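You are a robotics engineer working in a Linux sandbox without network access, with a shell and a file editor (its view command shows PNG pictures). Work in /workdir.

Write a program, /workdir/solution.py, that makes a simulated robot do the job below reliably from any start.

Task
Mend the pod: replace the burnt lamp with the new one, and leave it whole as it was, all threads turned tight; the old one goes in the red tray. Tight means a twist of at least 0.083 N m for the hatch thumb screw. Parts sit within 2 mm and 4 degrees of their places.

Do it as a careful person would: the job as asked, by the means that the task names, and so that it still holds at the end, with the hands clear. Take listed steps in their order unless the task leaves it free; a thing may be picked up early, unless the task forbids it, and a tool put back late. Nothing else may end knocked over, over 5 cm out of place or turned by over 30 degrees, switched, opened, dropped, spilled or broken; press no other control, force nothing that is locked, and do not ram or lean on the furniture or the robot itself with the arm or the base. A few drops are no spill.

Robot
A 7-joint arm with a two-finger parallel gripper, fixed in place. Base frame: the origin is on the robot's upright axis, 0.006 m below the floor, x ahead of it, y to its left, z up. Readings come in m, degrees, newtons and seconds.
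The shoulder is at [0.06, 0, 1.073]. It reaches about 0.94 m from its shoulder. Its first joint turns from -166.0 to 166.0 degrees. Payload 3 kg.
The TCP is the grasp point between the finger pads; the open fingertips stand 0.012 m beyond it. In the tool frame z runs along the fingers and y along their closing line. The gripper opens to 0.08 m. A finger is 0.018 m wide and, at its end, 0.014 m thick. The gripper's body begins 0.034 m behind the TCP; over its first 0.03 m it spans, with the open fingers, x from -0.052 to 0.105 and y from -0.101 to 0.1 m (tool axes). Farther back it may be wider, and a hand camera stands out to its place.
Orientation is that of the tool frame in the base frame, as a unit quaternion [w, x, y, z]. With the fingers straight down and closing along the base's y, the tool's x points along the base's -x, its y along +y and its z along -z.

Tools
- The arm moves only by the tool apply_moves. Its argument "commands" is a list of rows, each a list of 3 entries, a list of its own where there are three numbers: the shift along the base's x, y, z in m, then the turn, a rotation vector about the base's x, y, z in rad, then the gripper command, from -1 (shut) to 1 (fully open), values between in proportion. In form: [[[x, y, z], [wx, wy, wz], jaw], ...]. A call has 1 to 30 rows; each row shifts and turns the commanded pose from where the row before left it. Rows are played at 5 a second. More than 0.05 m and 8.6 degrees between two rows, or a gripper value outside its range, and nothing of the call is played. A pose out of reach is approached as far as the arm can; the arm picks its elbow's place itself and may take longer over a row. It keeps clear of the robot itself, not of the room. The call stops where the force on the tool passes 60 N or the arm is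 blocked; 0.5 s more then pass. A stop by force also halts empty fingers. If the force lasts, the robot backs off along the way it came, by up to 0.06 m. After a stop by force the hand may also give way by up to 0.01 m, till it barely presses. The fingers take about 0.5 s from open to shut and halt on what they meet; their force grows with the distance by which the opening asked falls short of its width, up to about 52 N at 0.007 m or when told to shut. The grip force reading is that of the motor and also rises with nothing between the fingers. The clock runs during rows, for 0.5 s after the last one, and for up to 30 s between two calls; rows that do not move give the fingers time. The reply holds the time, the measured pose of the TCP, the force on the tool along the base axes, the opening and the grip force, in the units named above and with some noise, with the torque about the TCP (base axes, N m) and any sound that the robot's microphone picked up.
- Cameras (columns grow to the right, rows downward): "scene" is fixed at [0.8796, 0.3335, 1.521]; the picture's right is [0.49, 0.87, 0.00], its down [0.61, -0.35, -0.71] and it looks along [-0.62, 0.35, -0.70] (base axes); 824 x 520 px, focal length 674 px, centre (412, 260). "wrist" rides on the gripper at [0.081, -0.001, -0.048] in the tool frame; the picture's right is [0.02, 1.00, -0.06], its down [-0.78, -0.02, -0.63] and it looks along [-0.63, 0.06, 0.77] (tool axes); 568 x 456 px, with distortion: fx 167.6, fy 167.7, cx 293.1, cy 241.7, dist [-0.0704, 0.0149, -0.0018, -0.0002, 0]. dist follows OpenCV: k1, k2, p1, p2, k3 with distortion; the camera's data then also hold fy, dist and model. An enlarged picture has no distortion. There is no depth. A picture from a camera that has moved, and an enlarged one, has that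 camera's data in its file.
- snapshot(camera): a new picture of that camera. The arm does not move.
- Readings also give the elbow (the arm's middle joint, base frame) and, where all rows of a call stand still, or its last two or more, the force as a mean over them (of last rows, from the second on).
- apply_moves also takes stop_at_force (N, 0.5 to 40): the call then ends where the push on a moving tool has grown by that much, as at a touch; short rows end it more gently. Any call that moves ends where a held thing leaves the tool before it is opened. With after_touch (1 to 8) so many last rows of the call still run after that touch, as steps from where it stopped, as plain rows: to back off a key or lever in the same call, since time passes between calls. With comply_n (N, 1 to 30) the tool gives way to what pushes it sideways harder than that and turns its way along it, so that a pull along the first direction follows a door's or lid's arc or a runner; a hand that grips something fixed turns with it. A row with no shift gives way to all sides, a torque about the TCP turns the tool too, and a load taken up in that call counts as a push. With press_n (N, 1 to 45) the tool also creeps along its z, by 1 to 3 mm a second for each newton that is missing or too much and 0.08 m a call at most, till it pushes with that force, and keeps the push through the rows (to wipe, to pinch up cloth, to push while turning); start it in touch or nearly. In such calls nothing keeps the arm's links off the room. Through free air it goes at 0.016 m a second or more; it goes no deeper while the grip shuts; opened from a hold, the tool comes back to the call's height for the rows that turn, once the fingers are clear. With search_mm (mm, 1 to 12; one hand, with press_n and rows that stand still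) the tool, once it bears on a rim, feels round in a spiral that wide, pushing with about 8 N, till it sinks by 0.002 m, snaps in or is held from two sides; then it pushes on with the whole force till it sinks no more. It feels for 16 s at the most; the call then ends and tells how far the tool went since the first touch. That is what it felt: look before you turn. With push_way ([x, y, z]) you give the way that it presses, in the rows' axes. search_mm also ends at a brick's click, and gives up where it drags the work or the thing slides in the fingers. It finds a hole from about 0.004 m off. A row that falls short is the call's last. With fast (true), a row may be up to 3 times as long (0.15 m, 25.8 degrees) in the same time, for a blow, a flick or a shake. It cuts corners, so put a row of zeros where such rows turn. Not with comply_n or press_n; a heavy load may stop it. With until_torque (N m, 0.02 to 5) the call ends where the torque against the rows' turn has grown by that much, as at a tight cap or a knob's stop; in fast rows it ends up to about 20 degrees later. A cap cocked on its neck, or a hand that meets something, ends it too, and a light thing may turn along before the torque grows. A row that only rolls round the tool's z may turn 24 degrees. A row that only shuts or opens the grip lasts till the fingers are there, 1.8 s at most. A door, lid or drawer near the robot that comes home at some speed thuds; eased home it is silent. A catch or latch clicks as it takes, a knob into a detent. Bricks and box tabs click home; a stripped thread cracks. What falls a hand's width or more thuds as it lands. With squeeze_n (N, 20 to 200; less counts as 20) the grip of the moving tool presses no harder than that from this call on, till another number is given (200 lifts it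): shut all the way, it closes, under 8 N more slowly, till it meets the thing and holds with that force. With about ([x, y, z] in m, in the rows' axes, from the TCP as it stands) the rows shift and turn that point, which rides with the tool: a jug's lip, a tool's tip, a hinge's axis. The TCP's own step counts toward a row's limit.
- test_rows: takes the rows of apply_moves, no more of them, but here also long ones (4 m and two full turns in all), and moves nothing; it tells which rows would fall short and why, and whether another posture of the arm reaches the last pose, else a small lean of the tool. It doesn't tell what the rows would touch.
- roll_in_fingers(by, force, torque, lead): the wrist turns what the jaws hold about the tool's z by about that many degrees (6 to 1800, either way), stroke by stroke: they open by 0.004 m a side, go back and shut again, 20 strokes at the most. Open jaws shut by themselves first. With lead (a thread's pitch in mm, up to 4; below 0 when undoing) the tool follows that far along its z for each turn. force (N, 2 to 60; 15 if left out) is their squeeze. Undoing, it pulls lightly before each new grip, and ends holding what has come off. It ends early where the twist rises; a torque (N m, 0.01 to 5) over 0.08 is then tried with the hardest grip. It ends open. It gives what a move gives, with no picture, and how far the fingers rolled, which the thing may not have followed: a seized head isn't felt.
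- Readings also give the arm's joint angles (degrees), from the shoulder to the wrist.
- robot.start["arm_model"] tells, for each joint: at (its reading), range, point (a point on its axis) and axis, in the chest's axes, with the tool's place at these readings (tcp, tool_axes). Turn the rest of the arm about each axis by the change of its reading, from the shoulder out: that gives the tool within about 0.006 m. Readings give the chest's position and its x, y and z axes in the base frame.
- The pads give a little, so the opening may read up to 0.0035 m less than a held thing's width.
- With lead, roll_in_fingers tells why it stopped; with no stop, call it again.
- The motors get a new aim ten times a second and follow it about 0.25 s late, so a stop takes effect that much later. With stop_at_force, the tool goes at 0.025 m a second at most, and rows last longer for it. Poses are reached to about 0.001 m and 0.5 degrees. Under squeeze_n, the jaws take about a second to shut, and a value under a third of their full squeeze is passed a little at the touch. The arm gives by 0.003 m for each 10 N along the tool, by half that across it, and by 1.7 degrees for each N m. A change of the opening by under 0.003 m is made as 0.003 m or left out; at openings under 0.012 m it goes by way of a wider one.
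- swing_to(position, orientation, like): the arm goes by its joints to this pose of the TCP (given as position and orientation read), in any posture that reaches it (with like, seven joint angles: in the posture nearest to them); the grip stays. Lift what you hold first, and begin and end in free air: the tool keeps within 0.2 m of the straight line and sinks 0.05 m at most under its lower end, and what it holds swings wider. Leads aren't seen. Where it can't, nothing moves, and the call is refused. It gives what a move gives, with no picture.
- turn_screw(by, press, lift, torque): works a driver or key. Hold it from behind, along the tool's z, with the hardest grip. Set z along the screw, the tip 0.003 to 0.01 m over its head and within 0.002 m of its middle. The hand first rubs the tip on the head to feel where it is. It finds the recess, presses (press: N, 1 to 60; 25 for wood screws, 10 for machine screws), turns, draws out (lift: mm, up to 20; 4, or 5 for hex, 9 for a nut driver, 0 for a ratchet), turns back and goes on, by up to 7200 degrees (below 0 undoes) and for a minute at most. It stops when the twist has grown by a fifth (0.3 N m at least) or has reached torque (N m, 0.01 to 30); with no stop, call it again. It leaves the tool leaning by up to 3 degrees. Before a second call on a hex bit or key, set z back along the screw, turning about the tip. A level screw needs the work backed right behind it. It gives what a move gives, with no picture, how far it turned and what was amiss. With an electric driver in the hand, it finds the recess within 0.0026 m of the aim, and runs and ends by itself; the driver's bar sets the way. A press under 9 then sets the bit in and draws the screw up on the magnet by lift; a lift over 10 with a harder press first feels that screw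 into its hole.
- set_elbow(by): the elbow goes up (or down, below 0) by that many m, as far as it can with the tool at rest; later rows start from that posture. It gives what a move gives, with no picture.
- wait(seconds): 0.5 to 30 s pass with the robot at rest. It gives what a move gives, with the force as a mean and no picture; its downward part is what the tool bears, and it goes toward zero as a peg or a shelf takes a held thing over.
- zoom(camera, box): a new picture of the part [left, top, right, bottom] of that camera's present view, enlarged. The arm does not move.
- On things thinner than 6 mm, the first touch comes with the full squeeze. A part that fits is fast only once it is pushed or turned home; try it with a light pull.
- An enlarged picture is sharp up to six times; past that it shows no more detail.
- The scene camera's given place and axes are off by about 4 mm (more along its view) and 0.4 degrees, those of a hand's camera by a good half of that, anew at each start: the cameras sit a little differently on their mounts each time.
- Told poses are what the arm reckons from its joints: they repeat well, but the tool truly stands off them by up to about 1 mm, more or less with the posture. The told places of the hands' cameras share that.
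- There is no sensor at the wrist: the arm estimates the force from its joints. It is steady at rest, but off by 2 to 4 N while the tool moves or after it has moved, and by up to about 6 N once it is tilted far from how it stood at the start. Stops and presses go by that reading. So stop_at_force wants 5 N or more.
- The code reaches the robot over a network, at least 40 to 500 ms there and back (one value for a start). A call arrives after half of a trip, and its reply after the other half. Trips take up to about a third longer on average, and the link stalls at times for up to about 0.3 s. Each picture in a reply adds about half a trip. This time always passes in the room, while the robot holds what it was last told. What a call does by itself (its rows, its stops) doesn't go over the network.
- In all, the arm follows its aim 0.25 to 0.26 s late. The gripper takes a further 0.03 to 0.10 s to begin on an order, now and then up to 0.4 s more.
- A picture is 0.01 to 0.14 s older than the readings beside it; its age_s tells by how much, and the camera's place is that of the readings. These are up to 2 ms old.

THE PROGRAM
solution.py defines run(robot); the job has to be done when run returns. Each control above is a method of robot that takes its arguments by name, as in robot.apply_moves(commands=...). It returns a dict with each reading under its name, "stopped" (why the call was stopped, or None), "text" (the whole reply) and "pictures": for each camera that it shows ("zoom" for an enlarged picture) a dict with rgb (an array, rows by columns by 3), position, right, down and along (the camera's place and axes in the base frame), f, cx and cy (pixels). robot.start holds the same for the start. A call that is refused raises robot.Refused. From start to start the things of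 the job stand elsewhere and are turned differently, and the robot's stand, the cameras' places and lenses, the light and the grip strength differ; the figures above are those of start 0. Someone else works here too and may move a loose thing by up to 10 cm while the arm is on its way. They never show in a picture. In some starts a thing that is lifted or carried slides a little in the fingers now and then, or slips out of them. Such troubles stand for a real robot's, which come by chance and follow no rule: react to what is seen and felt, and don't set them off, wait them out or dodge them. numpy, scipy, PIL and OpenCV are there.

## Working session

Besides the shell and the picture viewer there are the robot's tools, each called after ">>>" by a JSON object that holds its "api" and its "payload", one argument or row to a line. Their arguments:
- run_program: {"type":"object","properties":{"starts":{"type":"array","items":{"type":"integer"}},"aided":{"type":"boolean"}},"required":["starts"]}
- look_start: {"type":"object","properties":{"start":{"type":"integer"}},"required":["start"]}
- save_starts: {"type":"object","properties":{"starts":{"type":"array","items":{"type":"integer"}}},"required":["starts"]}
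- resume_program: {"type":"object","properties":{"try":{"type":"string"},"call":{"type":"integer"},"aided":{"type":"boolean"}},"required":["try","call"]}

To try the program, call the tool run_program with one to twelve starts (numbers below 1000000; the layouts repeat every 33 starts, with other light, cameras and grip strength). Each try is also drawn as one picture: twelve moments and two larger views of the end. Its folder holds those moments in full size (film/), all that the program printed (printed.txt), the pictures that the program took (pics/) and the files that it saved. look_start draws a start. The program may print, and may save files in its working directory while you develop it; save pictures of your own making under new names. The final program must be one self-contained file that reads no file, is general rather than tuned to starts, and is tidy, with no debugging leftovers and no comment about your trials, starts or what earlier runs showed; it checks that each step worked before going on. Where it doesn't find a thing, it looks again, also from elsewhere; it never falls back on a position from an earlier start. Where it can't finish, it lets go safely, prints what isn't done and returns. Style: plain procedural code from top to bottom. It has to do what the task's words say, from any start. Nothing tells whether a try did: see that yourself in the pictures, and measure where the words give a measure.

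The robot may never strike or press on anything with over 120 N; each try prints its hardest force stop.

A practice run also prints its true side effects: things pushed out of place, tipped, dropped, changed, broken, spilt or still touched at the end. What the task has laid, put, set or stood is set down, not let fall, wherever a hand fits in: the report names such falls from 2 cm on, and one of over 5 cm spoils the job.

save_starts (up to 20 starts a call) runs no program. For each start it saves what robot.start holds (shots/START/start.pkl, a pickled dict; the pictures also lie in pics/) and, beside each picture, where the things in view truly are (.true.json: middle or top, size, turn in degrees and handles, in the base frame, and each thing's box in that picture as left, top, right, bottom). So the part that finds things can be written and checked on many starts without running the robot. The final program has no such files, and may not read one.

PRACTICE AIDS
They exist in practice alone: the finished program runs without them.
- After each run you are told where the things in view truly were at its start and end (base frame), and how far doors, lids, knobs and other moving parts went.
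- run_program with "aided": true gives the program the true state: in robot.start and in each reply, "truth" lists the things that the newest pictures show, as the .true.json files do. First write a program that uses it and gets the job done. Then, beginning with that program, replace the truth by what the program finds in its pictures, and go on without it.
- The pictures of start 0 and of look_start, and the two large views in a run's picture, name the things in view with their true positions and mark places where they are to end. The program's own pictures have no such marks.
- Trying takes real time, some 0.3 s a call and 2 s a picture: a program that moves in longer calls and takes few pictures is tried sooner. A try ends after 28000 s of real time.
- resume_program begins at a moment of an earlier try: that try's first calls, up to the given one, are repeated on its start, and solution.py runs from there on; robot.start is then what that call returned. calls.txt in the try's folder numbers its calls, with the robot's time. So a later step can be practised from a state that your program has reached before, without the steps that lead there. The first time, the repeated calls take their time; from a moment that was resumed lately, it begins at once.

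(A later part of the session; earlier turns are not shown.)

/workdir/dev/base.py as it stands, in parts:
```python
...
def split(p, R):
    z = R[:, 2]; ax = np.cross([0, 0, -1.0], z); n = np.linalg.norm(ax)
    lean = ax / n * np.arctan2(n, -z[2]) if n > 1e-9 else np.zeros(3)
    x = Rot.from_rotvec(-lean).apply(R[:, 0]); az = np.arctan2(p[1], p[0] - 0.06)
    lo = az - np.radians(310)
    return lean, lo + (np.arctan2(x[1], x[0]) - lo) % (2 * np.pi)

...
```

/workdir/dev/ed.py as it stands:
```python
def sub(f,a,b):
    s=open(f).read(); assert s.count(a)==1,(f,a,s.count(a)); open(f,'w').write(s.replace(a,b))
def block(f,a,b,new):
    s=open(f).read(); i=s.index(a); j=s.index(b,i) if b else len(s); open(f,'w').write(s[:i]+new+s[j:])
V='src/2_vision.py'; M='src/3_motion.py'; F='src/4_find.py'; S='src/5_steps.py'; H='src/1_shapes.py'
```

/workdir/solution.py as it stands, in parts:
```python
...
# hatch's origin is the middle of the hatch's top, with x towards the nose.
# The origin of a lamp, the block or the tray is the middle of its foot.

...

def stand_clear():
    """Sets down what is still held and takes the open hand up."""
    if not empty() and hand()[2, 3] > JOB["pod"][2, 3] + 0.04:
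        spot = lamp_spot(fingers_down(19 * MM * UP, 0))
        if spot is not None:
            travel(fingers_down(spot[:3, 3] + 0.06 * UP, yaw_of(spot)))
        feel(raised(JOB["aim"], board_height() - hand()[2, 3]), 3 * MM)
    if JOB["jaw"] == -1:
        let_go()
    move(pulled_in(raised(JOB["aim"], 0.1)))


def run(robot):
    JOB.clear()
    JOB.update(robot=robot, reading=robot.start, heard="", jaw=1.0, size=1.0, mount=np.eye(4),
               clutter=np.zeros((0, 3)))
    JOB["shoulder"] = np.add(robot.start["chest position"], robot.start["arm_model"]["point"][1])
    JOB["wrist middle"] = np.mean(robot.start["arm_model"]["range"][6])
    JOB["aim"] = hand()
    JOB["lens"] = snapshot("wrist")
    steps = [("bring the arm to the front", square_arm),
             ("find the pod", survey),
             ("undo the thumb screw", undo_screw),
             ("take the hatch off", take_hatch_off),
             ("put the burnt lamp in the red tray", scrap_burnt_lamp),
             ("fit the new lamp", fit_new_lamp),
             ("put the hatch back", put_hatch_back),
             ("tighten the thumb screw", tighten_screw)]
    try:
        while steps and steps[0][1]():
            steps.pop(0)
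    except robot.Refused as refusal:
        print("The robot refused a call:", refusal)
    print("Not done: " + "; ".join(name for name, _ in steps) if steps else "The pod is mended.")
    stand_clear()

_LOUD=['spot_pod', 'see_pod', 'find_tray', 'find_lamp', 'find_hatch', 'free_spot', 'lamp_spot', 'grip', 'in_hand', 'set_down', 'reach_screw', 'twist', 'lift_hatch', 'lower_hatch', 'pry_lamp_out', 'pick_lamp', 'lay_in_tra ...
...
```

```bash
cd /workdir && for s in 407 3393; do echo == $s; dev/lg 049_start$s '> fit_new_lamp' '> plug_lamp_in' 'fit[0-9]+ (measure|fit_lamp 0\.[0-3])|engine pod|red tray|hatch|burnt' | grep -v 'fit[0-9]* fit_lamp' | cut -c1-170; done
```

```text
== 407
 > fit_new_lamp #149
 > find_lamp #149
 #150 appl[29] t352 pod[204.5 -32.2 129.5|-83.0 0.3 0.0] F [-0.1 1.1 -0.6] T [0.03 0.0 -0.07] w21.9 q3=29 q7=-12 
 #152 appl[8] t354 pod[262.1 -44.8 49.4|-60.3] F [0.2 0.0 -0.1] T [0.22 0.01 0.05] w21.9 q3=28 q7=-36 
 #154 appl[19] t359 pod[257.8 -93.4 49.2|49.3 -0.1 -0.2] F [0.8 0.8 0.6] T [-0.05 0.1 0.02] w21.9 q3=50 q7=-136 
 < measure_lamp ([555.8 313.0 756.4|97.4] 0.9949)
 < find_lamp [555.8 313.0 756.4|97.4]
 < lamp_grip ([555.8 313.0 775.6|-82.6] 0.0151 0.0235)
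 > pick_lamp #155
 #156 appl[19] t364 pod[275.8 -70.2 -21.9|-45.3 0.0 -0.2] F [0.8 0.3 0.1] T [-0.05 0.04 0.07] w21.9 q3=26 q7=-48 
 TRUE new lamp [0.547 0.395 0.762] 95.0 0 [0.756 0.769]
 TRUE white tray [0.992 0.291 0.761] -61.0 0 [0.747 0.774]
 < pick_lamp None
 > find_lamp #157
 #158 appl[15] t368 pod[282.9 -51.5 129.8|-90.6 0.3 -0.1] F [0.8 0.1 0.2] T [-0.07 0.16 -0.02] w21.9 q3=28 q7=-13 
 #160 appl[10] t371 pod[201.9 14.2 49.8|-53.7] F [0.7 -0.2 0.4] T [0.16 -0.01 -0.06] w21.9 q3=32 q7=-33 
 #162 appl[19] t375 pod[203.5 -35.2 49.8|56.3 0.3 -0.2] F [0.5 0.0 0.3] T [0.18 0.09 -0.22] w21.9 q3=52 q7=-134 
 < measure_lamp ([547.3 395.8 756.6|95.4] 0.9949)
 < find_lamp [547.3 395.8 756.6|95.4]
 < lamp_grip ([547.3 395.8 775.8|-174.6] 0.0344 0.0434)
 > lamp_spot #163
 > free_spot #163
 #164 appl[22] t383 pod[0.5 18.3 190.1|-63.6 -0.0 -0.2] F [0.5 0.3 -0.2] T [-0.03 0.0 0.02] w21.9 q3=42 q7=-9 
 < free_spot [435.7 345.4 756.8|-37.4]
 < lamp_spot [435.7 345.4 756.8|-37.4]
 > pick_lamp #165
 #166 appl[17] t387 pod[220.5 -10.7 -20.7|-137.3 -0.1 -0.2] F [0.5 0.1 0.3] T [-0.06 0.02 -0.07] w21.9 q3=19 q7=46 
 > grip #167
 #168 appl[2 200] t389 pod[220.5 -10.7 -20.8|-137.3 -0.1 -0.2] F [0.6 0.1 0.3] T [-0.07 -0.01 -0.08] w42.9 q3=19 q7=46 
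 #169 appl[4] t390 pod[221.2 -11.0 -41.1|-137.3 -0.1 -0.2] F [-0.2 0.0 0.2] T [0.11 -0.02 0.05] w42.9 q3=18 q7=46 
 #170 appl[3] t391 pod[219.7 -10.3 -40.8|-137.3 -0.1 -0.2] F [0.0 -0.4 0.1] T [0.13 -0.08 0.12] w42.9 q3=18 q7=46 
 #171 appl[3] t392 pod[219.3 -9.5 -40.7|-137.4 -0.0 0.2] F [-0.1 0.3 0.2] T [-0.03 -0.05 -0.02] w42.9 q3=18 q7=47 
 #172 appl[3] t394 pod[219.1 -9.4 -41.8|-137.4 -0.0 0.2] F [-0.5 0.6 0.7] T [-0.13 -0.03 0.02] w42.9 q3=18 q7=47 
 #173 appl[3] t395 pod[219.1 -9.5 -41.8|-137.4 -0.0 0.2] F [-0.5 0.6 0.7] T [-0.14 -0.01 0.01] w42.9 q3=18 q7=47 
 #174 appl[10 6] t398 pod[219.0 -9.5 -56.5|-137.4 -0.1 -0.2] F [-0.3 1.2 0.3] T [-0.18 -0.07 -0.01] w42.9 q3=18 q7=47 
 #175 appl[2 20] t399 pod[219.0 -9.5 -56.4|-137.4 -0.1 -0.2] F [-0.3 1.1 0.3] T [-0.16 -0.07 0.0] w34.8 q3=18 q7=47 
 #176 appl[2 200] t400 pod[219.0 -9.5 -56.4|-137.4 -0.1 -0.2] F [-0.3 1.2 0.3] T [-0.17 -0.07 -0.02] w34.2 q3=18 q7=47 
 < grip True
 #177 appl[6] t402 pod[219.5 -9.1 -31.4|-137.4 -0.1 -0.2] F [0.4 0.3 0.0] T [0.04 0.04 0.05] w34.2 q3=19 q7=46 
 TRUE new lamp [0.548 0.395 0.787] 95.0 0 [0.781 0.794]
 < pick_lamp [0.0 0.5 18.9|90.0 -0.0 -0.1]
 > move_lamp_aside #177
 #178 appl[29] t408 pod[159.8 -116.9 -26.7|0.1 0.3 -0.3] F [-0.5 0.3 1.4] T [-0.13 -0.09 0.04] w34.2 q3=39 q7=-73 
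 TRUE new lamp [0.436 0.345 0.789] -127.0 0 [0.783 0.796]
 > set_down #178
 #179 appl[3] t410 pod[159.7 -116.9 -44.7|0.1 0.3 -0.3] F [-0.4 0.3 0.7] T [-0.08 0.08 -0.06] w34.2 q3=36 q7=-71 
 TRUE new lamp [0.436 0.345 0.771] -127.0 0 [0.765 0.778]
 #180 appl[25 6] t413 pod[160.3 -116.6 -53.2|0.1 0.3 -0.3] F [-0.5 0.5 0.9] T [0.01 -0.21 -0.1] w34.2 q3=35 q7=-70 ['stopped in row 12: the force on the tool changed by a
 TRUE new lamp [0.437 0.345 0.763] -127.0 0 [0.756 0.769]
 #181 appl[16 6] t414 pod[160.5 -116.5 -53.3|0.1 0.1 -0.1] F [0.0 0.2 1.4] T [0.01 -0.15 -0.09] w34.2 q3=35 q7=-70 ['TOUCH4']
 #182 appl[2] t415 pod[160.4 -116.4 -53.3|0.1 0.1 -0.1] F [-0.1 0.4 1.1] T [-0.03 -0.16 -0.09] w34.2 q3=35 q7=-70 
 #183 appl[2 200] t416 pod[160.4 -116.4 -53.3|0.1 0.1 -0.1] F [-0.1 0.3 1.1] T [0.0 -0.15 -0.1] w42.0 q3=35 q7=-70 
 TRUE new lamp [0.437 0.345 0.762] -127.0 0 [0.756 0.769]
 #184 appl[4] t417 pod[159.8 -116.4 -27.9|0.1 0.1 -0.1] F [-1.0 0.0 -0.7] T [0.06 -0.14 -0.19] w42.0 q3=39 q7=-73 
 #185 appl[2 20] t420 pod[159.8 -116.4 -27.9|0.1 0.1 -0.1] F [-1.0 0.0 -0.7] T [0.04 -0.11 -0.18] w0.3 q3=39 q7=-73 
 #186 appl[2 200] t422 pod[159.8 -116.4 -27.9|0.1 0.1 -0.1] F [-1.0 0.0 -0.7] T [0.04 -0.11 -0.18] w42.3 q3=39 q7=-73 
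 < set_down None
 < move_lamp_aside None
 > find_lamp #186
 #187 appl[20] t426 pod[162.5 -96.6 129.0|-80.3] F [0.0 -0.7 -0.9] T [0.15 -0.04 -0.09] w42.3 q3=48 q7=-14 
 #189 appl[9] t429 pod[140.8 -92.4 49.3|-50.1 0.1 -0.1] F [0.7 0.9 -0.1] T [-0.2 0.09 -0.08] w42.3 q3=47 q7=-30 
 #191 appl[19] t434 pod[145.6 -142.2 49.5|59.9 -0.2 0.1] F [0.4 0.3 0.3] T [0.19 -0.13 -0.19] w42.3 q3=71 q7=-129 
 < measure_lamp ([437.3 345.0 756.8|52.7] 0.9040)
 < find_lamp [437.3 345.0 756.8|52.7]
 < lamp_grip ([437.3 345.0 776.0|52.7] 0.0151 0.0235)
 > pick_lamp #192
 #193 appl[11] t437 pod[160.7 -116.8 -21.9|89.9 -0.1 0.1] F [0.5 0.2 0.8] T [-0.06 -0.08 -0.17] w42.3 q3=57 q7=-151 
 > grip #194
 #195 appl[2 200] t438 pod[160.7 -116.8 -21.8|89.9 -0.1 0.1] F [0.4 0.2 0.8] T [-0.05 -0.1 -0.16] w23.4 q3=57 q7=-151 
 #196 appl[4] t440 pod[160.7 -117.3 -41.6|89.9 -0.1 0.1] F [-0.1 1.2 0.0] T [-0.07 -0.12 0.03] w23.4 q3=54 q7=-149 
 #197 appl[3] t441 pod[160.8 -117.2 -41.6|89.9 -0.1 0.1] F [-0.1 1.2 -0.1] T [-0.09 -0.1 0.02] w23.4 q3=54 q7=-149 
 #198 appl[3] t442 pod[161.2 -116.6 -41.1|89.9 -0.1 0.1] F [0.3 0.9 -0.7] T [0.01 -0.06 -0.02] w23.4 q3=54 q7=-149 
 #199 appl[11 6] t445 pod[161.3 -116.4 -55.9|90.3 -0.1 0.1] F [-0.4 0.1 0.7] T [0.06 -0.06 -0.1] w23.4 q3=52 q7=-149 
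 #200 appl[2 20] t447 pod[161.4 -116.5 -56.4|90.3 -0.1 0.1] F [-0.6 0.1 1.0] T [0.11 -0.07 -0.14] w15.0 q3=52 q7=-148 
 #201 appl[2 200] t448 pod[161.4 -116.5 -56.4|90.3 -0.1 0.1] F [-0.5 0.0 1.0] T [0.09 -0.03 -0.13] w14.4 q3=52 q7=-148 
 < grip True
 #202 appl[6] t450 pod[161.2 -116.7 -31.2|90.3 -0.1 -0.1] F [0.3 -0.7 -0.9] T [0.08 0.07 -0.04] w14.4 q3=56 q7=-151 
 TRUE new lamp [0.437 0.345 0.788] -127.0 0 [0.781 0.794]
 < pick_lamp [-0.2 -0.1 18.7|0.0 -0.1 -0.0]
 > plug_lamp_in #202
== 3393
 > fit_new_lamp #163
 > find_lamp #163
 #164 appl[29] t417 pod[211.7 -35.7 129.1|-109.8 -0.1 0.1] F [0.7 0.2 0.8] T [0.01 0.01 0.02] w21.9 q3=18 q7=-15 
 TRUE white tray [0.743 0.908 0.754] 0.0 0 [0.741 0.768]
 #166 appl[9] t419 pod[156.0 21.7 48.7|-75.8 0.1 -0.2] F [0.5 0.7 1.2] T [0.0 0.02 0.0] w21.9 q3=22 q7=-42 
 #168 appl[19] t424 pod[163.6 13.8 48.7|34.5 -0.1 -0.0] F [-0.5 0.4 0.0] T [-0.06 -0.09 -0.03] w21.9 q3=33 q7=-150 
 < measure_lamp ([394.8 756.2 750.3|14.8] 0.9146)
 < find_lamp [394.8 756.2 750.3|14.8]
 < lamp_grip ([392.1 755.0 769.1|23.3 -13.7 -0.0] 0.0151 0.0231)
 > lamp_spot #169
 > free_spot #169
 #170 appl[23] t430 pod[8.5 17.5 189.3|-94.8 -0.2 -0.1] F [2.0 -0.9 0.3] T [0.22 0.18 -0.08] w21.9 q3=23 q7=-12 
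 < free_spot [394.1 617.8 750.2|-78.4]
 < lamp_spot [394.1 617.8 750.2|-78.4]
 > pick_lamp #171
 #172 appl[23] t436 pod[176.8 27.7 -20.6|11.5 -13.6 0.3] F [1.6 0.6 -0.1] T [-0.07 0.17 -0.01] w21.9 q3=25 q7=-119 
 TRUE new lamp [0.346 0.738 0.756] -165.0 0 [0.75 0.762]
 < pick_lamp None
 > find_lamp #173
 #174 appl[26] t442 pod[170.0 5.2 129.8|-105.7 0.2 -0.0] F [0.9 -0.6 -0.6] T [0.12 0.15 -0.02] w21.9 q3=17 q7=-15 
 #176 appl[9] t444 pod[124.6 43.1 50.5|-72.9 -0.1 -0.1] F [-0.3 0.1 0.3] T [0.12 0.01 0.1] w21.9 q3=20 q7=-43 
 #178 appl[19] t449 pod[112.4 3.3 50.5|36.6 0.0 -0.1] F [-0.2 1.3 1.4] T [-0.04 0.1 -0.06] w21.9 q3=38 q7=-144 
 < measure_lamp ([346.1 738.0 750.2|15.4] 0.8724)
 < find_lamp [346.1 738.0 750.2|15.4]
 < lamp_grip ([358.5 738.6 771.6|18.3 13.2 12.8] 0.0151 0.0231)
 > lamp_spot #179
 > free_spot #179
 #180 appl[23] t460 pod[7.8 17.3 189.6|-94.6 0.2 0.0] F [0.8 0.5 1.1] T [0.13 0.02 -0.08] w21.9 q3=24 q7=-12 
 < free_spot [394.1 617.8 750.2|11.6]
 < lamp_spot [394.1 617.8 750.2|11.6]
 > pick_lamp #181
 #182 appl[22] t466 pod[156.7 12.4 -19.0|6.3 13.6 12.7] F [1.8 -1.0 1.2] T [0.15 0.1 -0.08] w21.9 q3=39 q7=-129 
 > grip #183
 #184 appl[2 200] t467 pod[156.7 12.5 -18.7|6.3 13.6 12.7] F [1.8 -1.2 1.2] T [0.17 0.1 -0.07] w21.9 q3=39 q7=-129 
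 #185 appl[3] t468 pod[151.5 16.0 -38.1|6.3 13.6 12.7] F [2.6 1.2 0.8] T [-0.03 0.09 0.1] w21.9 q3=38 q7=-129 
 #186 appl[3] t469 pod[151.9 16.6 -37.0|6.3 13.6 12.7] F [2.5 1.2 0.2] T [-0.11 0.14 0.03] w21.9 q3=38 q7=-129 
 #187 appl[3] t470 pod[152.9 17.0 -37.3|6.5 13.2 13.1] F [2.4 0.0 -0.2] T [-0.04 0.09 0.0] w21.9 q3=38 q7=-129 
 #188 appl[3] t472 pod[153.0 17.1 -37.3|7.0 12.8 12.7] F [1.8 0.2 0.0] T [-0.02 0.04 0.0] w21.9 q3=38 q7=-130 
 #189 appl[3] t473 pod[152.9 17.2 -37.2|7.0 12.8 12.7] F [1.8 0.2 0.2] T [-0.02 0.03 -0.01] w21.9 q3=38 q7=-130 
 #190 appl[11 6] t476 pod[148.7 19.9 -51.9|7.1 13.2 13.1] F [2.1 0.6 2.2] T [-0.11 0.05 0.03] w21.9 q3=38 q7=-130 
 #191 appl[2 20] t477 pod[148.8 19.9 -51.5|6.6 13.2 13.1] F [1.6 1.1 1.7] T [-0.08 0.05 0.04] w14.5 q3=38 q7=-130 
 TRUE new lamp [0.346 0.738 0.757] -166.0 11 [0.75 0.765]
 #192 appl[2 200] t478 pod[148.7 19.9 -51.5|6.6 13.2 13.1] F [1.7 1.2 1.8] T [-0.1 0.06 0.05] w14.3 q3=38 q7=-130 
 TRUE new lamp [0.346 0.738 0.757] -165.0 11 [0.75 0.765]
 < grip True
 #193 appl[6] t480 pod[154.9 15.4 -28.0|6.6 13.2 13.1] F [1.7 -2.2 -0.3] T [0.21 0.03 -0.28] w14.3 q3=38 q7=-129 
 TRUE new lamp [0.353 0.735 0.781] -165.0 11 [0.773 0.789]
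 < pick_lamp [-6.3 -1.1 23.8|-0.0 13.5 -0.1]
 > move_lamp_aside #193
 #194 appl[15] t483 pod[171.3 -106.3 -21.2|-0.1 13.6 -0.0] F [0.5 -1.0 0.6] T [0.06 0.03 0.04] w14.3 q3=37 q7=-122 
 TRUE new lamp [0.394 0.616 0.787] -169.0 2 [0.781 0.794]
 > set_down #194
 #195 appl[3] t485 pod[171.7 -106.2 -39.6|-0.1 13.6 -0.0] F [1.8 -0.9 0.8] T [0.14 0.12 0.03] w14.3 q3=36 q7=-122 
 TRUE new lamp [0.395 0.616 0.769] -169.0 2 [0.763 0.776]
 #196 appl[25 6] t489 pod[172.0 -105.5 -52.5|-0.1 13.6 -0.0] F [1.8 -0.2 1.1] T [0.06 0.05 0.13] w14.3 q3=36 q7=-122 ['stopped in row 18: the force on the tool changed by
 TRUE new lamp [0.395 0.617 0.756] -169.0 2 [0.75 0.763]
 #197 appl[2] t490 pod[171.6 -106.1 -52.3|-0.1 13.6 -0.0] F [1.7 -0.8 0.9] T [0.16 0.08 0.07] w14.3 q3=36 q7=-122 
 TRUE new lamp [0.394 0.616 0.756] -169.0 2 [0.75 0.763]
 #198 appl[2 200] t491 pod[171.6 -106.1 -52.3|-0.1 13.6 -0.0] F [1.7 -0.9 1.0] T [0.16 0.09 0.07] w22.3 q3=36 q7=-122 
 TRUE new lamp [0.394 0.616 0.756] -169.0 0 [0.75 0.762]
 #199 appl[4] t492 pod[177.3 -106.1 -27.4|-0.1 13.6 -0.0] F [0.6 -1.1 0.6] T [0.17 0.04 -0.3] w22.3 q3=36 q7=-122 
 #200 appl[2 20] t494 pod[177.2 -106.0 -27.4|-0.1 13.6 -0.0] F [0.7 -1.2 0.4] T [0.16 0.04 -0.29] w0.0 q3=36 q7=-122 
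 #201 appl[2 200] t495 pod[177.2 -106.0 -27.4|-0.1 13.6 -0.0] F [0.6 -1.2 0.5] T [0.16 0.03 -0.29] w21.9 q3=36 q7=-122 
 < set_down None
 < move_lamp_aside None
 > find_lamp #201
 #202 appl[26] t501 pod[189.2 -91.3 130.4|-111.2 0.2 -0.1] F [2.1 0.8 -0.1] T [-0.05 0.13 0.01] w21.9 q3=19 q7=-13 
 #204 appl[9] t503 pod[152.6 -76.2 51.1|-80.2 -0.2 -0.0] F [1.6 0.5 0.2] T [0.07 0.11 0.07] w21.9 q3=23 q7=-37 
 #206 appl[19] t508 pod[130.9 -121.1 51.1|30.1 0.1 0.0] F [0.7 1.2 0.4] T [-0.15 0.13 -0.19] w21.9 q3=43 q7=-138 
 < measure_lamp ([394.2 616.7 750.4|11.4] 0.8579)
 < find_lamp [394.2 616.7 750.4|11.4]
 < lamp_grip ([394.2 616.7 769.6|11.4] 0.0151 0.0231)
 > pick_lamp #207
 #208 appl[11] t511 pod[158.0 -106.4 -18.0|0.0 0.3 0.1] F [2.2 1.0 0.2] T [0.0 0.24 0.04] w21.9 q3=34 q7=-111 
 > grip #209
 #210 appl[2 200] t512 pod[158.0 -106.4 -17.9|0.0 0.3 0.1] F [2.3 0.9 0.3] T [-0.01 0.25 0.02] w21.9 q3=34 q7=-111 
 #211 appl[4] t514 pod[157.3 -106.1 -38.1|-0.5 0.4 0.2] F [1.4 0.8 -0.1] T [-0.05 0.12 0.11] w21.9 q3=32 q7=-110 
 #212 appl[3] t515 pod[157.8 -106.7 -37.7|-0.5 -0.1 -0.2] F [0.7 0.8 0.1] T [-0.12 0.07 0.08] w21.9 q3=32 q7=-110 
 #213 appl[3] t516 pod[158.5 -106.3 -38.9|-0.5 0.0 -0.2] F [0.8 0.5 -0.7] T [-0.1 0.04 0.1] w21.9 q3=32 q7=-110 
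 #214 appl[3] t518 pod[159.2 -105.8 -38.6|-0.5 -0.1 -0.2] F [-0.2 1.0 -0.4] T [-0.16 -0.06 0.08] w21.9 q3=32 q7=-110 
 #215 appl[3] t519 pod[159.6 -106.1 -38.7|-0.1 -0.0 0.3] F [-0.4 1.3 0.5] T [-0.17 -0.07 -0.04] w21.9 q3=32 q7=-111 
 #216 appl[10 6] t521 pod[159.4 -106.3 -53.2|-0.1 -0.0 0.3] F [1.1 -0.1 1.2] T [-0.06 0.16 0.13] w21.9 q3=32 q7=-110 
 #217 appl[2 20] t523 pod[159.5 -106.3 -53.2|-0.1 -0.0 0.3] F [0.8 -0.1 1.1] T [-0.05 0.11 0.13] w14.5 q3=32 q7=-110 
 #218 appl[2 200] t524 pod[159.4 -106.3 -53.2|-0.1 -0.0 0.3] F [0.8 0.0 1.2] T [-0.08 0.12 0.13] w14.3 q3=32 q7=-110 
 < grip True
 #219 appl[6] t526 pod[159.5 -106.3 -28.7|-0.1 -0.0 0.2] F [3.2 -0.5 0.7] T [0.12 0.25 -0.16] w14.3 q3=33 q7=-111 
 TRUE new lamp [0.394 0.616 0.781] -169.0 0 [0.774 0.787]
 < pick_lamp [-0.0 -0.1 19.6|0.0]
 > plug_lamp_in #219
```

```bash
cd /workdir && for s in 67; do echo == $s; dev/lg 049_start$s '> fit_new_lamp' '> plug_lamp_in' 'fit[0-9]+ (measure|fit_lamp 0\.[0-3])|engine pod|red tray|hatch|burnt' | grep -v 'fit[0-9]* fit_lamp' | cut -c1-170; done
```

```text
== 67
 > fit_new_lamp #165
 > find_lamp #165
 #166 appl[29] t474 pod[205.2 -31.3 129.0|-87.1 0.1 0.1] F [0.7 1.0 0.3] T [-0.21 0.1 -0.06] w22.1 q3=21 q7=-12 
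 #168 appl[11] t478 pod[121.0 70.6 49.4|-50.6] F [0.4 0.6 -0.6] T [-0.12 0.12 -0.14] w22.1 q3=24 q7=-40 
 #170 appl[19] t482 pod[125.4 21.8 49.7|59.1 -0.0 -0.3] F [0.0 1.3 1.2] T [-0.22 0.18 0.06] w22.1 q3=43 q7=-140 
 < measure_lamp ([373.0 696.2 751.4|135.5] 0.9086)
 < find_lamp [373.0 696.2 751.4|135.5]
 < lamp_grip ([377.8 698.6 772.2|47.0 10.1 8.4] 0.0344 0.0435)
 > lamp_spot #171
 > free_spot #171
 #172 appl[23] t495 pod[-0.2 20.1 189.8|-70.0 0.0 -0.2] F [-0.3 0.1 0.5] T [-0.15 0.03 -0.04] w22.1 q3=28 q7=-11 
 < free_spot [25.2 618.1 750.4|-104.0]
 < lamp_spot [25.2 618.1 750.4|-104.0]
 > pick_lamp #173
 #174 appl[26] t501 pod[149.4 53.2 -19.9|60.7 10.3 8.3] F [1.5 1.4 -1.5] T [-0.31 0.32 0.03] w22.1 q3=41 q7=-156 
 > grip #175
 #176 appl[2 200] t503 pod[149.4 53.2 -19.8|60.7 10.3 8.3] F [1.5 1.3 -1.4] T [-0.27 0.33 0.04] w43.9 q3=41 q7=-156 
 #177 appl[3] t504 pod[146.3 53.5 -39.7|62.0 10.1 8.4] F [1.6 0.9 -0.1] T [-0.18 0.12 0.07] w43.9 q3=40 q7=-157 
 #178 appl[3] t506 pod[146.2 53.4 -38.6|62.5 10.1 8.4] F [0.4 0.0 -0.5] T [-0.12 -0.02 0.04] w43.9 q3=40 q7=-158 
 #179 appl[3] t507 pod[145.8 52.4 -39.6|62.5 10.1 8.4] F [1.2 0.6 0.3] T [-0.17 0.04 0.05] w43.9 q3=40 q7=-158 
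 #180 appl[3] t508 pod[146.9 52.7 -39.2|62.5 10.1 8.4] F [1.9 1.1 1.2] T [-0.29 0.16 0.11] w43.9 q3=40 q7=-158 
 #181 appl[3] t509 pod[147.0 52.7 -39.1|62.5 10.1 8.4] F [1.8 1.1 1.3] T [-0.27 0.15 0.11] w43.9 q3=40 q7=-158 
 #182 appl[11 6] t512 pod[142.8 52.9 -53.4|62.5 10.1 8.4] F [0.9 -0.1 0.9] T [-0.07 0.18 -0.04] w43.9 q3=40 q7=-158 
 #183 appl[2 20] t515 pod[143.4 51.8 -53.4|62.5 10.0 8.4] F [1.0 2.7 0.7] T [-0.4 0.21 -0.05] w0.7 q3=40 q7=-158 
 TRUE new lamp [0.346 0.718 0.755] 141.0 0 [0.749 0.762]
 #184 appl[2 200] t516 pod[143.4 51.8 -53.5|62.5 10.0 8.6] F [0.9 2.7 0.8] T [-0.39 0.22 -0.04] w0.7 q3=40 q7=-158 
 #185 appl[2 200] t517 pod[143.4 51.8 -53.5|62.5 10.0 8.4] F [0.9 2.8 0.8] T [-0.38 0.2 -0.04] w43.5 q3=40 q7=-158 
 #186 appl[4] t519 pod[149.8 54.8 -24.5|62.5 10.0 8.6] F [2.3 1.4 1.9] T [-0.33 0.32 -0.02] w43.5 q3=40 q7=-158 
 < grip False
 < pick_lamp None
 > find_lamp #186
 #187 appl[29] t526 pod[141.9 68.3 129.9|-80.2 0.1 -0.1] F [3.0 1.1 -0.6] T [-0.19 0.32 -0.04] w43.5 q3=24 q7=-13 
 #189 appl[9] t528 pod[87.0 86.6 49.5|-47.9 0.1 -0.1] F [0.1 0.5 -0.5] T [-0.08 0.06 -0.23] w43.5 q3=27 q7=-40 
 #191 appl[19] t533 pod[93.1 37.0 49.5|62.1 0.0 -0.1] F [-0.6 0.8 0.0] T [-0.2 -0.05 -0.15] w43.5 q3=44 q7=-141 
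 < measure_lamp ([346.8 718.8 750.8|140.6] 0.7360)
 < find_lamp [346.8 718.8 750.8|140.6]
 < lamp_grip ([351.0 722.2 769.9|54.4 6.1 5.4] 0.0344 0.0435)
 > lamp_spot #192
 > free_spot #192
 #193 appl[23] t550 pod[-0.9 21.7 189.6|-69.9] F [1.5 1.8 -0.9] T [-0.23 0.14 -0.16] w43.5 q3=31 q7=-10 
 < free_spot [32.0 604.0 750.4|-104.0]
 < lamp_spot [32.0 604.0 750.4|-104.0]
 > pick_lamp #194
 #195 appl[26] t557 pod[114.6 70.1 -22.3|68.3 6.3 5.3] F [0.4 0.2 0.9] T [-0.2 0.09 -0.05] w43.5 q3=42 q7=-159 
 > grip #196
 #197 appl[2 200] t558 pod[114.6 70.1 -22.2|68.3 6.3 5.4] F [0.4 0.3 0.8] T [-0.19 0.08 -0.07] w43.5 q3=42 q7=-159 
 #198 appl[4] t560 pod[111.8 69.2 -41.7|68.3 6.3 5.4] F [0.7 0.7 -0.9] T [-0.12 0.14 0.0] w43.5 q3=41 q7=-159 
 #199 appl[3] t561 pod[111.7 69.2 -41.7|68.3 6.3 5.4] F [0.6 0.7 -0.8] T [-0.12 0.12 -0.01] w43.5 q3=41 q7=-159 
 #200 appl[3] t562 pod[113.0 68.0 -41.4|68.3 6.3 5.4] F [0.8 2.5 -2.2] T [-0.3 0.16 0.06] w43.5 q3=41 q7=-159 
 #201 appl[3] t563 pod[112.9 67.9 -41.5|68.7 5.7 5.4] F [-0.3 1.3 -1.9] T [-0.16 0.02 -0.03] w43.5 q3=41 q7=-159 
 #202 appl[3] t565 pod[112.9 67.9 -41.4|68.7 5.7 5.4] F [-0.2 1.3 -1.9] T [-0.18 0.03 -0.04] w43.5 q3=41 q7=-159 
 #203 appl[10 6] t568 pod[111.8 66.7 -54.7|68.4 6.1 5.5] F [2.5 0.0 -0.5] T [-0.01 0.29 -0.02] w43.5 q3=41 q7=-159 ['stopped in row 10: the force on the tool changed by a
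 #204 appl[2 20] t569 pod[111.0 67.1 -54.3|68.4 6.1 5.7] F [1.2 0.1 -0.3] T [0.05 0.13 -0.05] w35.0 q3=41 q7=-159 
 TRUE new lamp [0.346 0.718 0.756] 144.0 3 [0.749 0.764]
 #205 appl[2 200] t570 pod[111.0 67.1 -54.3|68.4 6.1 5.7] F [1.2 0.1 -0.2] T [0.01 0.14 -0.07] w34.5 q3=41 q7=-159 
 < grip True
 #206 appl[5] t572 pod[113.9 68.4 -30.2|68.4 6.1 5.7] F [0.9 -0.4 0.4] T [-0.03 0.1 -0.17] w34.5 q3=41 q7=-159 
 TRUE new lamp [0.349 0.718 0.78] 144.0 3 [0.773 0.788]
 < pick_lamp [-3.3 -0.2 21.3|90.0 0.0 6.3]
 > move_lamp_aside #206
 #207 appl[30] t578 pod[-171.4 -130.8 -3.1|-89.7 6.1 0.2] F [1.2 0.6 -1.4] T [-0.12 0.07 0.01] w34.5 q3=20 q7=35 
 TRUE new lamp [0.031 0.605 0.808] -14.0 3 [0.8 0.815]
 #208 appl[3] t580 pod[-170.7 -130.7 -24.4|-90.3 6.3 0.3] F [2.0 -0.6 -2.2] T [-0.09 0.34 0.02] w34.5 q3=18 q7=37 
 TRUE new lamp [0.032 0.605 0.786] -14.0 3 [0.779 0.793]
 > set_down #208
 #209 appl[3] t581 pod[-170.8 -130.6 -42.1|-90.3 6.2 0.2] F [-0.5 -2.9 0.5] T [0.25 -0.03 -0.08] w34.5 q3=16 q7=38 
 TRUE new lamp [0.031 0.605 0.768] -14.0 3 [0.761 0.776]
 #210 appl[25 6] t585 pod[-170.7 -130.3 -54.1|-90.3 6.2 0.2] F [0.8 0.1 0.9] T [-0.2 0.06 -0.08] w34.5 q3=16 q7=39 ['stopped in row 16: the force on the tool changed by a
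 TRUE new lamp [0.032 0.605 0.756] -14.0 3 [0.749 0.764]
 #211 appl[2] t586 pod[-170.7 -130.2 -54.1|-90.3 6.2 0.2] F [0.8 0.2 0.1] T [-0.19 0.09 -0.1] w34.5 q3=16 q7=39 
 TRUE new lamp [0.031 0.605 0.756] -14.0 3 [0.749 0.764]
 #212 appl[2 200] t587 pod[-170.7 -130.2 -54.1|-90.3 6.2 0.2] F [0.8 0.2 0.2] T [-0.19 0.07 -0.1] w42.6 q3=16 q7=39 
 TRUE new lamp [0.032 0.605 0.755] -14.0 0 [0.749 0.762]
 #213 appl[4] t589 pod[-170.6 -133.7 -28.6|-90.3 6.2 0.2] F [-0.5 -2.2 0.0] T [0.14 -0.05 -0.26] w42.6 q3=18 q7=38 
 #214 appl[2 20] t592 pod[-170.7 -133.7 -28.7|-90.3 6.2 0.2] F [-0.5 -2.2 0.0] T [0.14 -0.03 -0.23] w0.0 q3=18 q7=38 
 #215 appl[2 200] t593 pod[-170.7 -133.7 -28.7|-90.3 6.2 0.2] F [-0.5 -2.1 -0.1] T [0.13 -0.04 -0.25] w42.6 q3=18 q7=38 
 < set_down None
 < move_lamp_aside None
 > find_lamp #215
 #216 appl[15] t596 pod[-176.6 -115.5 130.0|-52.8 0.1 -0.1] F [-1.4 2.3 -0.1] T [-0.38 -0.16 -0.06] w42.6 q3=34 q7=-10 
 #218 appl[8] t599 pod[-198.5 -110.8 49.9|-23.1 0.1 0.1] F [0.5 0.0 0.8] T [-0.14 0.12 -0.04] w42.6 q3=35 q7=-32 
 #220 appl[19] t604 pod[-173.4 -152.7 49.9|86.7 0.1 -0.1] F [1.5 1.2 -0.6] T [-0.21 0.23 0.03] w42.6 q3=56 q7=-131 
 < measure_lamp ([32.5 605.9 751.0|165.5] 0.8985)
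 < find_lamp [32.5 605.9 751.0|165.5]
 < lamp_grip ([32.5 605.9 770.1|-14.5] 0.0151 0.0236)
 > pick_lamp #221
 #222 appl[18] t609 pod[-170.6 -123.7 -21.0|-0.4 0.1 -0.2] F [2.2 1.7 -0.1] T [-0.26 0.14 0.05] w42.6 q3=34 q7=-50 
 > grip #223
 #224 appl[2 200] t610 pod[-170.6 -123.7 -20.9|-0.4 0.1 -0.1] F [2.1 1.7 -0.2] T [-0.27 0.11 0.04] w23.5 q3=34 q7=-50 
 #225 appl[4] t612 pod[-169.8 -123.9 -40.5|-0.4 0.1 -0.1] F [1.3 2.0 -0.1] T [-0.27 0.17 0.15] w23.5 q3=33 q7=-49 
 #226 appl[3] t613 pod[-169.8 -123.9 -40.5|-0.4 0.1 -0.1] F [1.2 2.0 -0.1] T [-0.26 0.14 0.14] w23.5 q3=33 q7=-49 
 #227 appl[3] t614 pod[-169.4 -122.9 -40.8|-0.2] F [2.9 0.3 0.1] T [-0.11 0.3 0.07] w23.5 q3=32 q7=-50 
 #228 appl[3] t616 pod[-169.4 -122.9 -40.8|-0.2] F [2.9 0.3 0.1] T [-0.09 0.28 0.08] w23.5 q3=32 q7=-50 
 #229 appl[3] t617 pod[-169.4 -122.9 -40.8|-0.2] F [3.0 0.3 0.2] T [-0.1 0.28 0.08] w23.5 q3=32 q7=-50 
 #230 appl[10 6] t620 pod[-169.9 -122.8 -56.1|-0.2] F [1.9 0.3 0.5] T [-0.11 0.33 0.03] w23.5 q3=31 q7=-49 
 #231 appl[2 20] t621 pod[-169.9 -122.8 -56.1|-0.5] F [1.1 0.5 0.3] T [-0.1 0.25 0.02] w15.0 q3=31 q7=-48 
 TRUE new lamp [0.032 0.606 0.755] -14.0 0 [0.749 0.762]
 #232 appl[2 200] t622 pod[-169.9 -122.8 -56.1|-0.5] F [1.1 0.5 0.3] T [-0.08 0.22 0.01] w14.5 q3=31 q7=-48 
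 < grip True
 #233 appl[6] t624 pod[-170.1 -122.7 -30.9|-0.5] F [0.9 1.9 -0.7] T [-0.27 0.22 -0.15] w14.5 q3=33 q7=-50 
 TRUE new lamp [0.032 0.606 0.781] -14.0 0 [0.774 0.787]
 < pick_lamp [0.3 0.3 18.8|-0.0]
 > plug_lamp_in #233
```

```bash
cd /workdir && python - <<'EOF'
exec(open('dev/ed.py').read())
sub(H,"# The origin of a lamp, the block or the tray is the middle of its foot.","# The origin of a lamp is the middle of its foot, that of the screw its top.")
sub(S,'''    print("Not done: " + "; ".join(name for name, _ in steps) if steps else "The pod is mended.")
    stand_clear()
''','''    stand_clear()
    print("Not done: " + "; ".join(name for name, _ in steps) if steps else "The pod is mended.")
''')
EOF
python dev/build.py clean; python -m pyflakes solution.py; python - <<'EOF'
import re,ast
s=open('/workdir/solution.py').read()
t=ast.parse(s)
names=[]
for n in t.body:
    if isinstance(n,ast.FunctionDef): names.append(n.name)
    if isinstance(n,ast.Assign):
        for x in ast.walk(n.targets[0]):
            if isinstance(x,ast.Name): names.append(x.id)
loads=[x.id for x in ast.walk(t) if isinstance(x,ast.Name) and isinstance(x.ctx,ast.Load)]
print('unused',[n for n in names if n not in loads])
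for f in t.body:
    if isinstance(f,ast.FunctionDef):
        st={x.id for x in ast.walk(f) if isinstance(x,ast.Name) and isinstance(x.ctx,ast.Store)}|{a.arg for a in f.args.args}
        ld={x.id for x in ast.walk(f) if isinstance(x,ast.Name) and isinstance(x.ctx,ast.Load)}
        u=st-ld-{'_'}
        if u: print(f.name,'unused local',u)
        sh=st&set(names)
        if sh: print(f.name,'shadows',sh)
print([ (i+1,len(l)) for i,l in enumerate(s.split('\n')) if len(l)>120])
print(len(s.split('\n')))
print(sorted(set(re.findall(r'JOB\["([^"]+)"\]',s))))
EOF
grep -n -i -E "truth|trial|debug|start [0-9]|open\(|pickle" solution.py
```

```text
unused ['run']
[]
1446
['aim', 'clutter', 'hatch', 'heard', 'jaw', 'leaflet', 'lens', 'mount', 'pod', 'reading', 'robot', 'shoulder', 'size', 'tray', 'tray sides', 'view', 'wrist middle']
python3.13: No module named pyflakes
```

>>> {"api": "run_program", "payload": {
  "starts": [5000,5001,5002,5003,5004,5005,5006,5007,5008,5009,5010,5011]
}}

```text
start 5000: the program ran to its end; ended at 741 s after 301 calls; force stops 0; side effects: none; picture: runs/050_start5000/film.png
truly, at the start (base frame, m): pod hatch middle [0.303, 0.725, 0.813], turned -9.0 degrees; new lamp middle [0.579, 0.602, 0.753], turned -63.0 degrees; hatch thumb screw middle [0.341, 0.719, 0.82], turned -9.0 degrees; red tray top [0.08, 0.734, 0.75], turned -121.0 degrees; engine pod middle [0.299, 0.726, 0.783], turned -9.0 degrees; red tray middle [0.08, 0.734, 0.755], turned -121.0 degrees; engine pod board middle [0.3, 0.692, 0.749], turned -3.0 degrees
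truly, at the end (base frame, m): pod hatch middle [0.305, 0.726, 0.813], turned -9.0 degrees; hatch thumb screw middle [0.342, 0.72, 0.82], turned 41.0 degrees; burnt lamp middle [0.08, 0.739, 0.757], turned -40.0 degrees; red tray top [0.08, 0.737, 0.75], turned -121.0 degrees; engine pod middle [0.3, 0.727, 0.783], turned -9.0 degrees; engine pod board middle [0.301, 0.694, 0.749], turned -3.0 degrees; engine pod leaflet middle [0.4, 0.953, 0.87], turned -1.0 degrees; red tray middle [0.08, 0.737, 0.755], turned -121.0 degrees
The pod is mended.

start 5001: the program ran to its end; ended at 941 s after 339 calls; force stops 1, the hardest at 60 N; side effects: none; picture: runs/050_start5001/film.png
truly, at the start (base frame, m): pod hatch middle [0.297, 0.733, 0.808], turned -8.0 degrees; new lamp middle [0.508, 0.676, 0.746], turned 169.0 degrees; hatch thumb screw middle [0.335, 0.727, 0.816], turned -126.0 degrees; red tray top [0.044, 0.741, 0.744], turned -103.0 degrees
truly, at the end (base frame, m): pod hatch middle [0.298, 0.733, 0.808], turned -8.0 degrees; hatch thumb screw middle [0.335, 0.727, 0.815], turned -30.0 degrees; burnt lamp middle [0.042, 0.742, 0.75], turned -30.0 degrees; red tray top [0.045, 0.741, 0.744], turned -103.0 degrees; engine pod middle [0.293, 0.733, 0.777], turned -8.0 degrees; engine pod board middle [0.274, 0.708, 0.742], turned 4.0 degrees; engine pod leaflet middle [0.246, 1.01, 0.863], turned -15.0 degrees; red tray middle [0.045, 0.741, 0.748], turned -103.0 degrees
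The pod is mended.

start 5002: the program ran to its end; ended at 853 s after 321 calls; force stops 0; side effects: none; picture: runs/050_start5002/film.png
truly, at the start (base frame, m): pod hatch middle [0.706, 0.421, 0.811], turned -27.0 degrees; new lamp middle [0.794, 0.224, 0.749], turned -22.0 degrees; hatch thumb screw middle [0.74, 0.404, 0.818], turned 125.0 degrees; red tray top [0.545, 0.606, 0.747], turned 116.0 degrees
truly, at the end (base frame, m): pod hatch middle [0.705, 0.423, 0.811], turned -27.0 degrees; hatch thumb screw middle [0.739, 0.405, 0.818], turned 69.0 degrees; burnt lamp middle [0.544, 0.608, 0.753], turned -30.0 degrees; engine pod middle [0.701, 0.425, 0.78], turned -27.0 degrees; engine pod board middle [0.691, 0.428, 0.745], turned -43.0 degrees; red tray middle [0.544, 0.608, 0.75], turned 116.0 degrees; engine pod leaflet middle [0.843, 0.729, 0.867], turned -40.0 degrees
The pod is mended.

start 5003: the program ran to its end; ended at 796 s after 316 calls; force stops 0; side effects: none; picture: runs/050_start5003/film.png
truly, at the start (base frame, m): pod hatch middle [0.23, 0.671, 0.814], turned -18.0 degrees; new lamp middle [0.491, 0.635, 0.753], turned 146.0 degrees; hatch thumb screw middle [0.266, 0.659, 0.821], turned 99.0 degrees; engine pod middle [0.226, 0.672, 0.784], turned -18.0 degrees; engine pod board middle [0.256, 0.653, 0.749], turned -5.0 degrees
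truly, at the end (base frame, m): pod hatch middle [0.23, 0.669, 0.814], turned -20.0 degrees; hatch thumb screw middle [0.266, 0.656, 0.82], turned 119.0 degrees; burnt lamp middle [0.023, 0.73, 0.757], turned 30.0 degrees; engine pod middle [0.226, 0.67, 0.784], turned -20.0 degrees; engine pod board middle [0.256, 0.654, 0.749], turned -5.0 degrees; red tray middle [0.023, 0.731, 0.755], turned -59.0 degrees; engine pod leaflet middle [0.206, 0.96, 0.87], turned 8.0 degrees
The pod is mended.

start 5004: the program ran to its end; ended at 965 s after 361 calls; force stops 0; side effects: none; picture: runs/050_start5004/film.png
truly, at the start (base frame, m): pod hatch middle [0.258, 0.699, 0.807], turned 10.0 degrees; new lamp middle [0.49, 0.686, 0.749], turned -151.0 degrees; hatch thumb screw middle [0.293, 0.705, 0.813], turned 10.0 degrees; red tray top [-0.011, 0.761, 0.747], turned 108.0 degrees; engine pod middle [0.254, 0.698, 0.778], turned 10.0 degrees; engine pod board middle [0.244, 0.691, 0.746], turned -3.0 degrees
truly, at the end (base frame, m): pod hatch middle [0.258, 0.697, 0.807], turned 8.0 degrees; hatch thumb screw middle [0.294, 0.702, 0.813], turned 82.0 degrees; burnt lamp middle [-0.011, 0.747, 0.753], turned 10.0 degrees; red tray top [-0.009, 0.748, 0.747], turned 109.0 degrees; engine pod middle [0.254, 0.696, 0.778], turned 8.0 degrees; engine pod board middle [0.244, 0.691, 0.746], turned -3.0 degrees; engine pod leaflet middle [0.162, 1.017, 0.866], turned 0.0 degrees; red tray middle [-0.009, 0.748, 0.751], turned 109.0 degrees
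The pod is mended.

start 5005: the program ran to its end; ended at 795 s after 325 calls; force stops 0; side effects: none; picture: runs/050_start5005/film.png
truly, at the start (base frame, m): pod hatch middle [0.212, 0.732, 0.821], turned -7.0 degrees; new lamp middle [0.417, 0.566, 0.752], turned -146.0 degrees; hatch thumb screw middle [0.249, 0.727, 0.828], turned 73.0 degrees; red tray top [0.001, 0.739, 0.759], turned -29.0 degrees; engine pod middle [0.208, 0.732, 0.791], turned -7.0 degrees; engine pod board middle [0.211, 0.7, 0.758], turned 0.0 degrees; red tray middle [0.001, 0.739, 0.764], turned -29.0 degrees
truly, at the end (base frame, m): pod hatch middle [0.213, 0.731, 0.821], turned -7.0 degrees; hatch thumb screw middle [0.249, 0.726, 0.827], turned 47.0 degrees; burnt lamp middle [0.002, 0.738, 0.766], turned -140.0 degrees; red tray top [0.002, 0.74, 0.759], turned -29.0 degrees; engine pod middle [0.208, 0.732, 0.791], turned -8.0 degrees; engine pod board middle [0.211, 0.7, 0.758], turned 0.0 degrees; engine pod leaflet middle [0.242, 0.989, 0.878], turned -1.0 degrees; red tray middle [0.002, 0.74, 0.764], turned -29.0 degrees
The pod is mended.

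start 5006: the program ran to its end; ended at 719 s after 300 calls; force stops 0; side effects: none; picture: runs/050_start5006/film.png
truly, at the start (base frame, m): pod hatch middle [0.267, 0.744, 0.807], turned 5.0 degrees; new lamp middle [0.497, 0.661, 0.746], turned -52.0 degrees; hatch thumb screw middle [0.305, 0.747, 0.813], turned -159.0 degrees; red tray top [0.047, 0.776, 0.744], turned -81.0 degrees
truly, at the end (base frame, m): pod hatch middle [0.269, 0.743, 0.807], turned 4.0 degrees; hatch thumb screw middle [0.306, 0.745, 0.813], turned 8.0 degrees; burnt lamp middle [0.047, 0.776, 0.75], turned 20.0 degrees; red tray top [0.048, 0.777, 0.744], turned -81.0 degrees; engine pod middle [0.264, 0.742, 0.776], turned 4.0 degrees; engine pod board middle [0.292, 0.727, 0.742], turned 2.0 degrees; engine pod leaflet middle [0.184, 1.016, 0.863], turned 11.0 degrees; red tray middle [0.048, 0.777, 0.748], turned -81.0 degrees
The pod is mended.

start 5007: the program ran to its end; ended at 817 s after 334 calls; force stops 0; side effects: none; picture: runs/050_start5007/film.png
truly, at the start (base frame, m): pod hatch middle [0.621, 0.403, 0.814], turned -28.0 degrees; new lamp middle [0.753, 0.15, 0.756], turned 19.0 degrees; hatch thumb screw middle [0.653, 0.386, 0.821], turned -28.0 degrees; red tray top [0.45, 0.546, 0.753], turned 168.0 degrees; engine pod middle [0.617, 0.405, 0.785], turned -28.0 degrees; engine pod board middle [0.608, 0.371, 0.752], turned -40.0 degrees; red tray middle [0.45, 0.546, 0.757], turned 168.0 degrees
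truly, at the end (base frame, m): pod hatch middle [0.622, 0.404, 0.814], turned -28.0 degrees; hatch thumb screw middle [0.654, 0.387, 0.821], turned 0.0 degrees; burnt lamp middle [0.435, 0.535, 0.759], turned -97.0 degrees; red tray top [0.45, 0.543, 0.753], turned 168.0 degrees; engine pod middle [0.618, 0.406, 0.785], turned -28.0 degrees; engine pod board middle [0.608, 0.372, 0.752], turned -40.0 degrees; engine pod leaflet middle [0.833, 0.569, 0.874], turned -56.0 degrees; red tray middle [0.45, 0.543, 0.757], turned 168.0 degrees
The pod is mended.

start 5008: the program ran to its end; ended at 882 s after 376 calls; force stops 0; side effects: none; picture: runs/050_start5008/film.png
truly, at the start (base frame, m): pod hatch middle [0.318, 0.674, 0.82], turned -6.0 degrees; new lamp middle [0.56, 0.522, 0.749], turned -175.0 degrees; hatch thumb screw middle [0.356, 0.67, 0.828], turned -172.0 degrees; red tray top [0.099, 0.678, 0.756], turned -13.0 degrees
truly, at the end (base frame, m): pod hatch middle [0.32, 0.675, 0.82], turned -11.0 degrees; hatch thumb screw middle [0.358, 0.667, 0.827], turned 93.0 degrees; burnt lamp middle [0.093, 0.678, 0.763], turned -140.0 degrees; red tray top [0.1, 0.678, 0.756], turned -13.0 degrees; engine pod middle [0.316, 0.675, 0.789], turned -11.0 degrees; engine pod board middle [0.328, 0.649, 0.755], turned -2.0 degrees; red tray middle [0.1, 0.678, 0.76], turned -13.0 degrees; engine pod leaflet middle [0.3, 0.978, 0.875], turned -10.0 degrees
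The pod is mended.

start 5009: the program ran to its end; ended at 826 s after 326 calls; force stops 1, the hardest at 65 N; side effects: none; picture: runs/050_start5009/film.png
truly, at the start (base frame, m): pod hatch middle [0.238, 0.643, 0.823], turned 8.0 degrees; new lamp middle [0.449, 0.54, 0.762], turned 166.0 degrees; hatch thumb screw middle [0.276, 0.649, 0.83], turned 140.0 degrees; red tray top [-0.02, 0.685, 0.76], turned -99.0 degrees; engine pod middle [0.234, 0.642, 0.793], turned 8.0 degrees; engine pod board middle [0.221, 0.64, 0.759], turned -2.0 degrees; red tray middle [-0.02, 0.685, 0.765], turned -99.0 degrees
truly, at the end (base frame, m): pod hatch middle [0.241, 0.643, 0.823], turned 6.0 degrees; hatch thumb screw middle [0.279, 0.648, 0.829], turned 66.0 degrees; burnt lamp middle [-0.02, 0.688, 0.767], turned 10.0 degrees; red tray top [-0.019, 0.687, 0.76], turned -99.0 degrees; engine pod middle [0.237, 0.643, 0.793], turned 7.0 degrees; engine pod board middle [0.222, 0.642, 0.759], turned -2.0 degrees; engine pod leaflet middle [0.155, 0.94, 0.879], turned -7.0 degrees; red tray middle [-0.019, 0.687, 0.765], turned -99.0 degrees
The pod is mended.

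start 5010: the program ran to its end; ended at 1044 s after 379 calls; force stops 0; side effects: none; picture: runs/050_start5010/film.png
truly, at the start (base frame, m): pod hatch middle [0.216, 0.688, 0.816], turned 12.0 degrees; new lamp middle [0.396, 0.757, 0.756], turned -165.0 degrees; hatch thumb screw middle [0.253, 0.696, 0.823], turned 12.0 degrees; red tray top [-0.003, 0.738, 0.754], turned 139.0 degrees
truly, at the end (base frame, m): pod hatch middle [0.216, 0.688, 0.816], turned 11.0 degrees; hatch thumb screw middle [0.253, 0.695, 0.823], turned 36.0 degrees; burnt lamp middle [-0.004, 0.738, 0.76], turned 10.0 degrees; red tray top [-0.004, 0.738, 0.754], turned 139.0 degrees; engine pod middle [0.212, 0.687, 0.786], turned 11.0 degrees; engine pod board middle [0.207, 0.689, 0.752], turned -3.0 degrees; engine pod leaflet middle [0.291, 0.958, 0.873], turned -16.0 degrees; red tray middle [-0.004, 0.738, 0.757], turned 139.0 degrees
The pod is mended.

start 5011: the program ran to its end; ended at 752 s after 305 calls; force stops 0; side effects: none; picture: runs/050_start5011/film.png
truly, at the start (base frame, m): pod hatch middle [0.357, 0.702, 0.815], turned 9.0 degrees; new lamp middle [0.612, 0.587, 0.756], turned -179.0 degrees; hatch thumb screw middle [0.393, 0.708, 0.821], turned 9.0 degrees; red tray top [0.098, 0.741, 0.753], turned 176.0 degrees
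truly, at the end (base frame, m): pod hatch middle [0.357, 0.701, 0.815], turned 9.0 degrees; hatch thumb screw middle [0.393, 0.706, 0.821], turned 92.0 degrees; burnt lamp middle [0.095, 0.741, 0.759], turned 10.0 degrees; red tray top [0.098, 0.742, 0.753], turned 176.0 degrees; engine pod middle [0.352, 0.7, 0.785], turned 8.0 degrees; engine pod board middle [0.348, 0.669, 0.752], turned -6.0 degrees; engine pod leaflet middle [0.371, 0.952, 0.873], turned -16.0 degrees; red tray middle [0.098, 0.742, 0.757], turned 176.0 degrees
The pod is mended.
```

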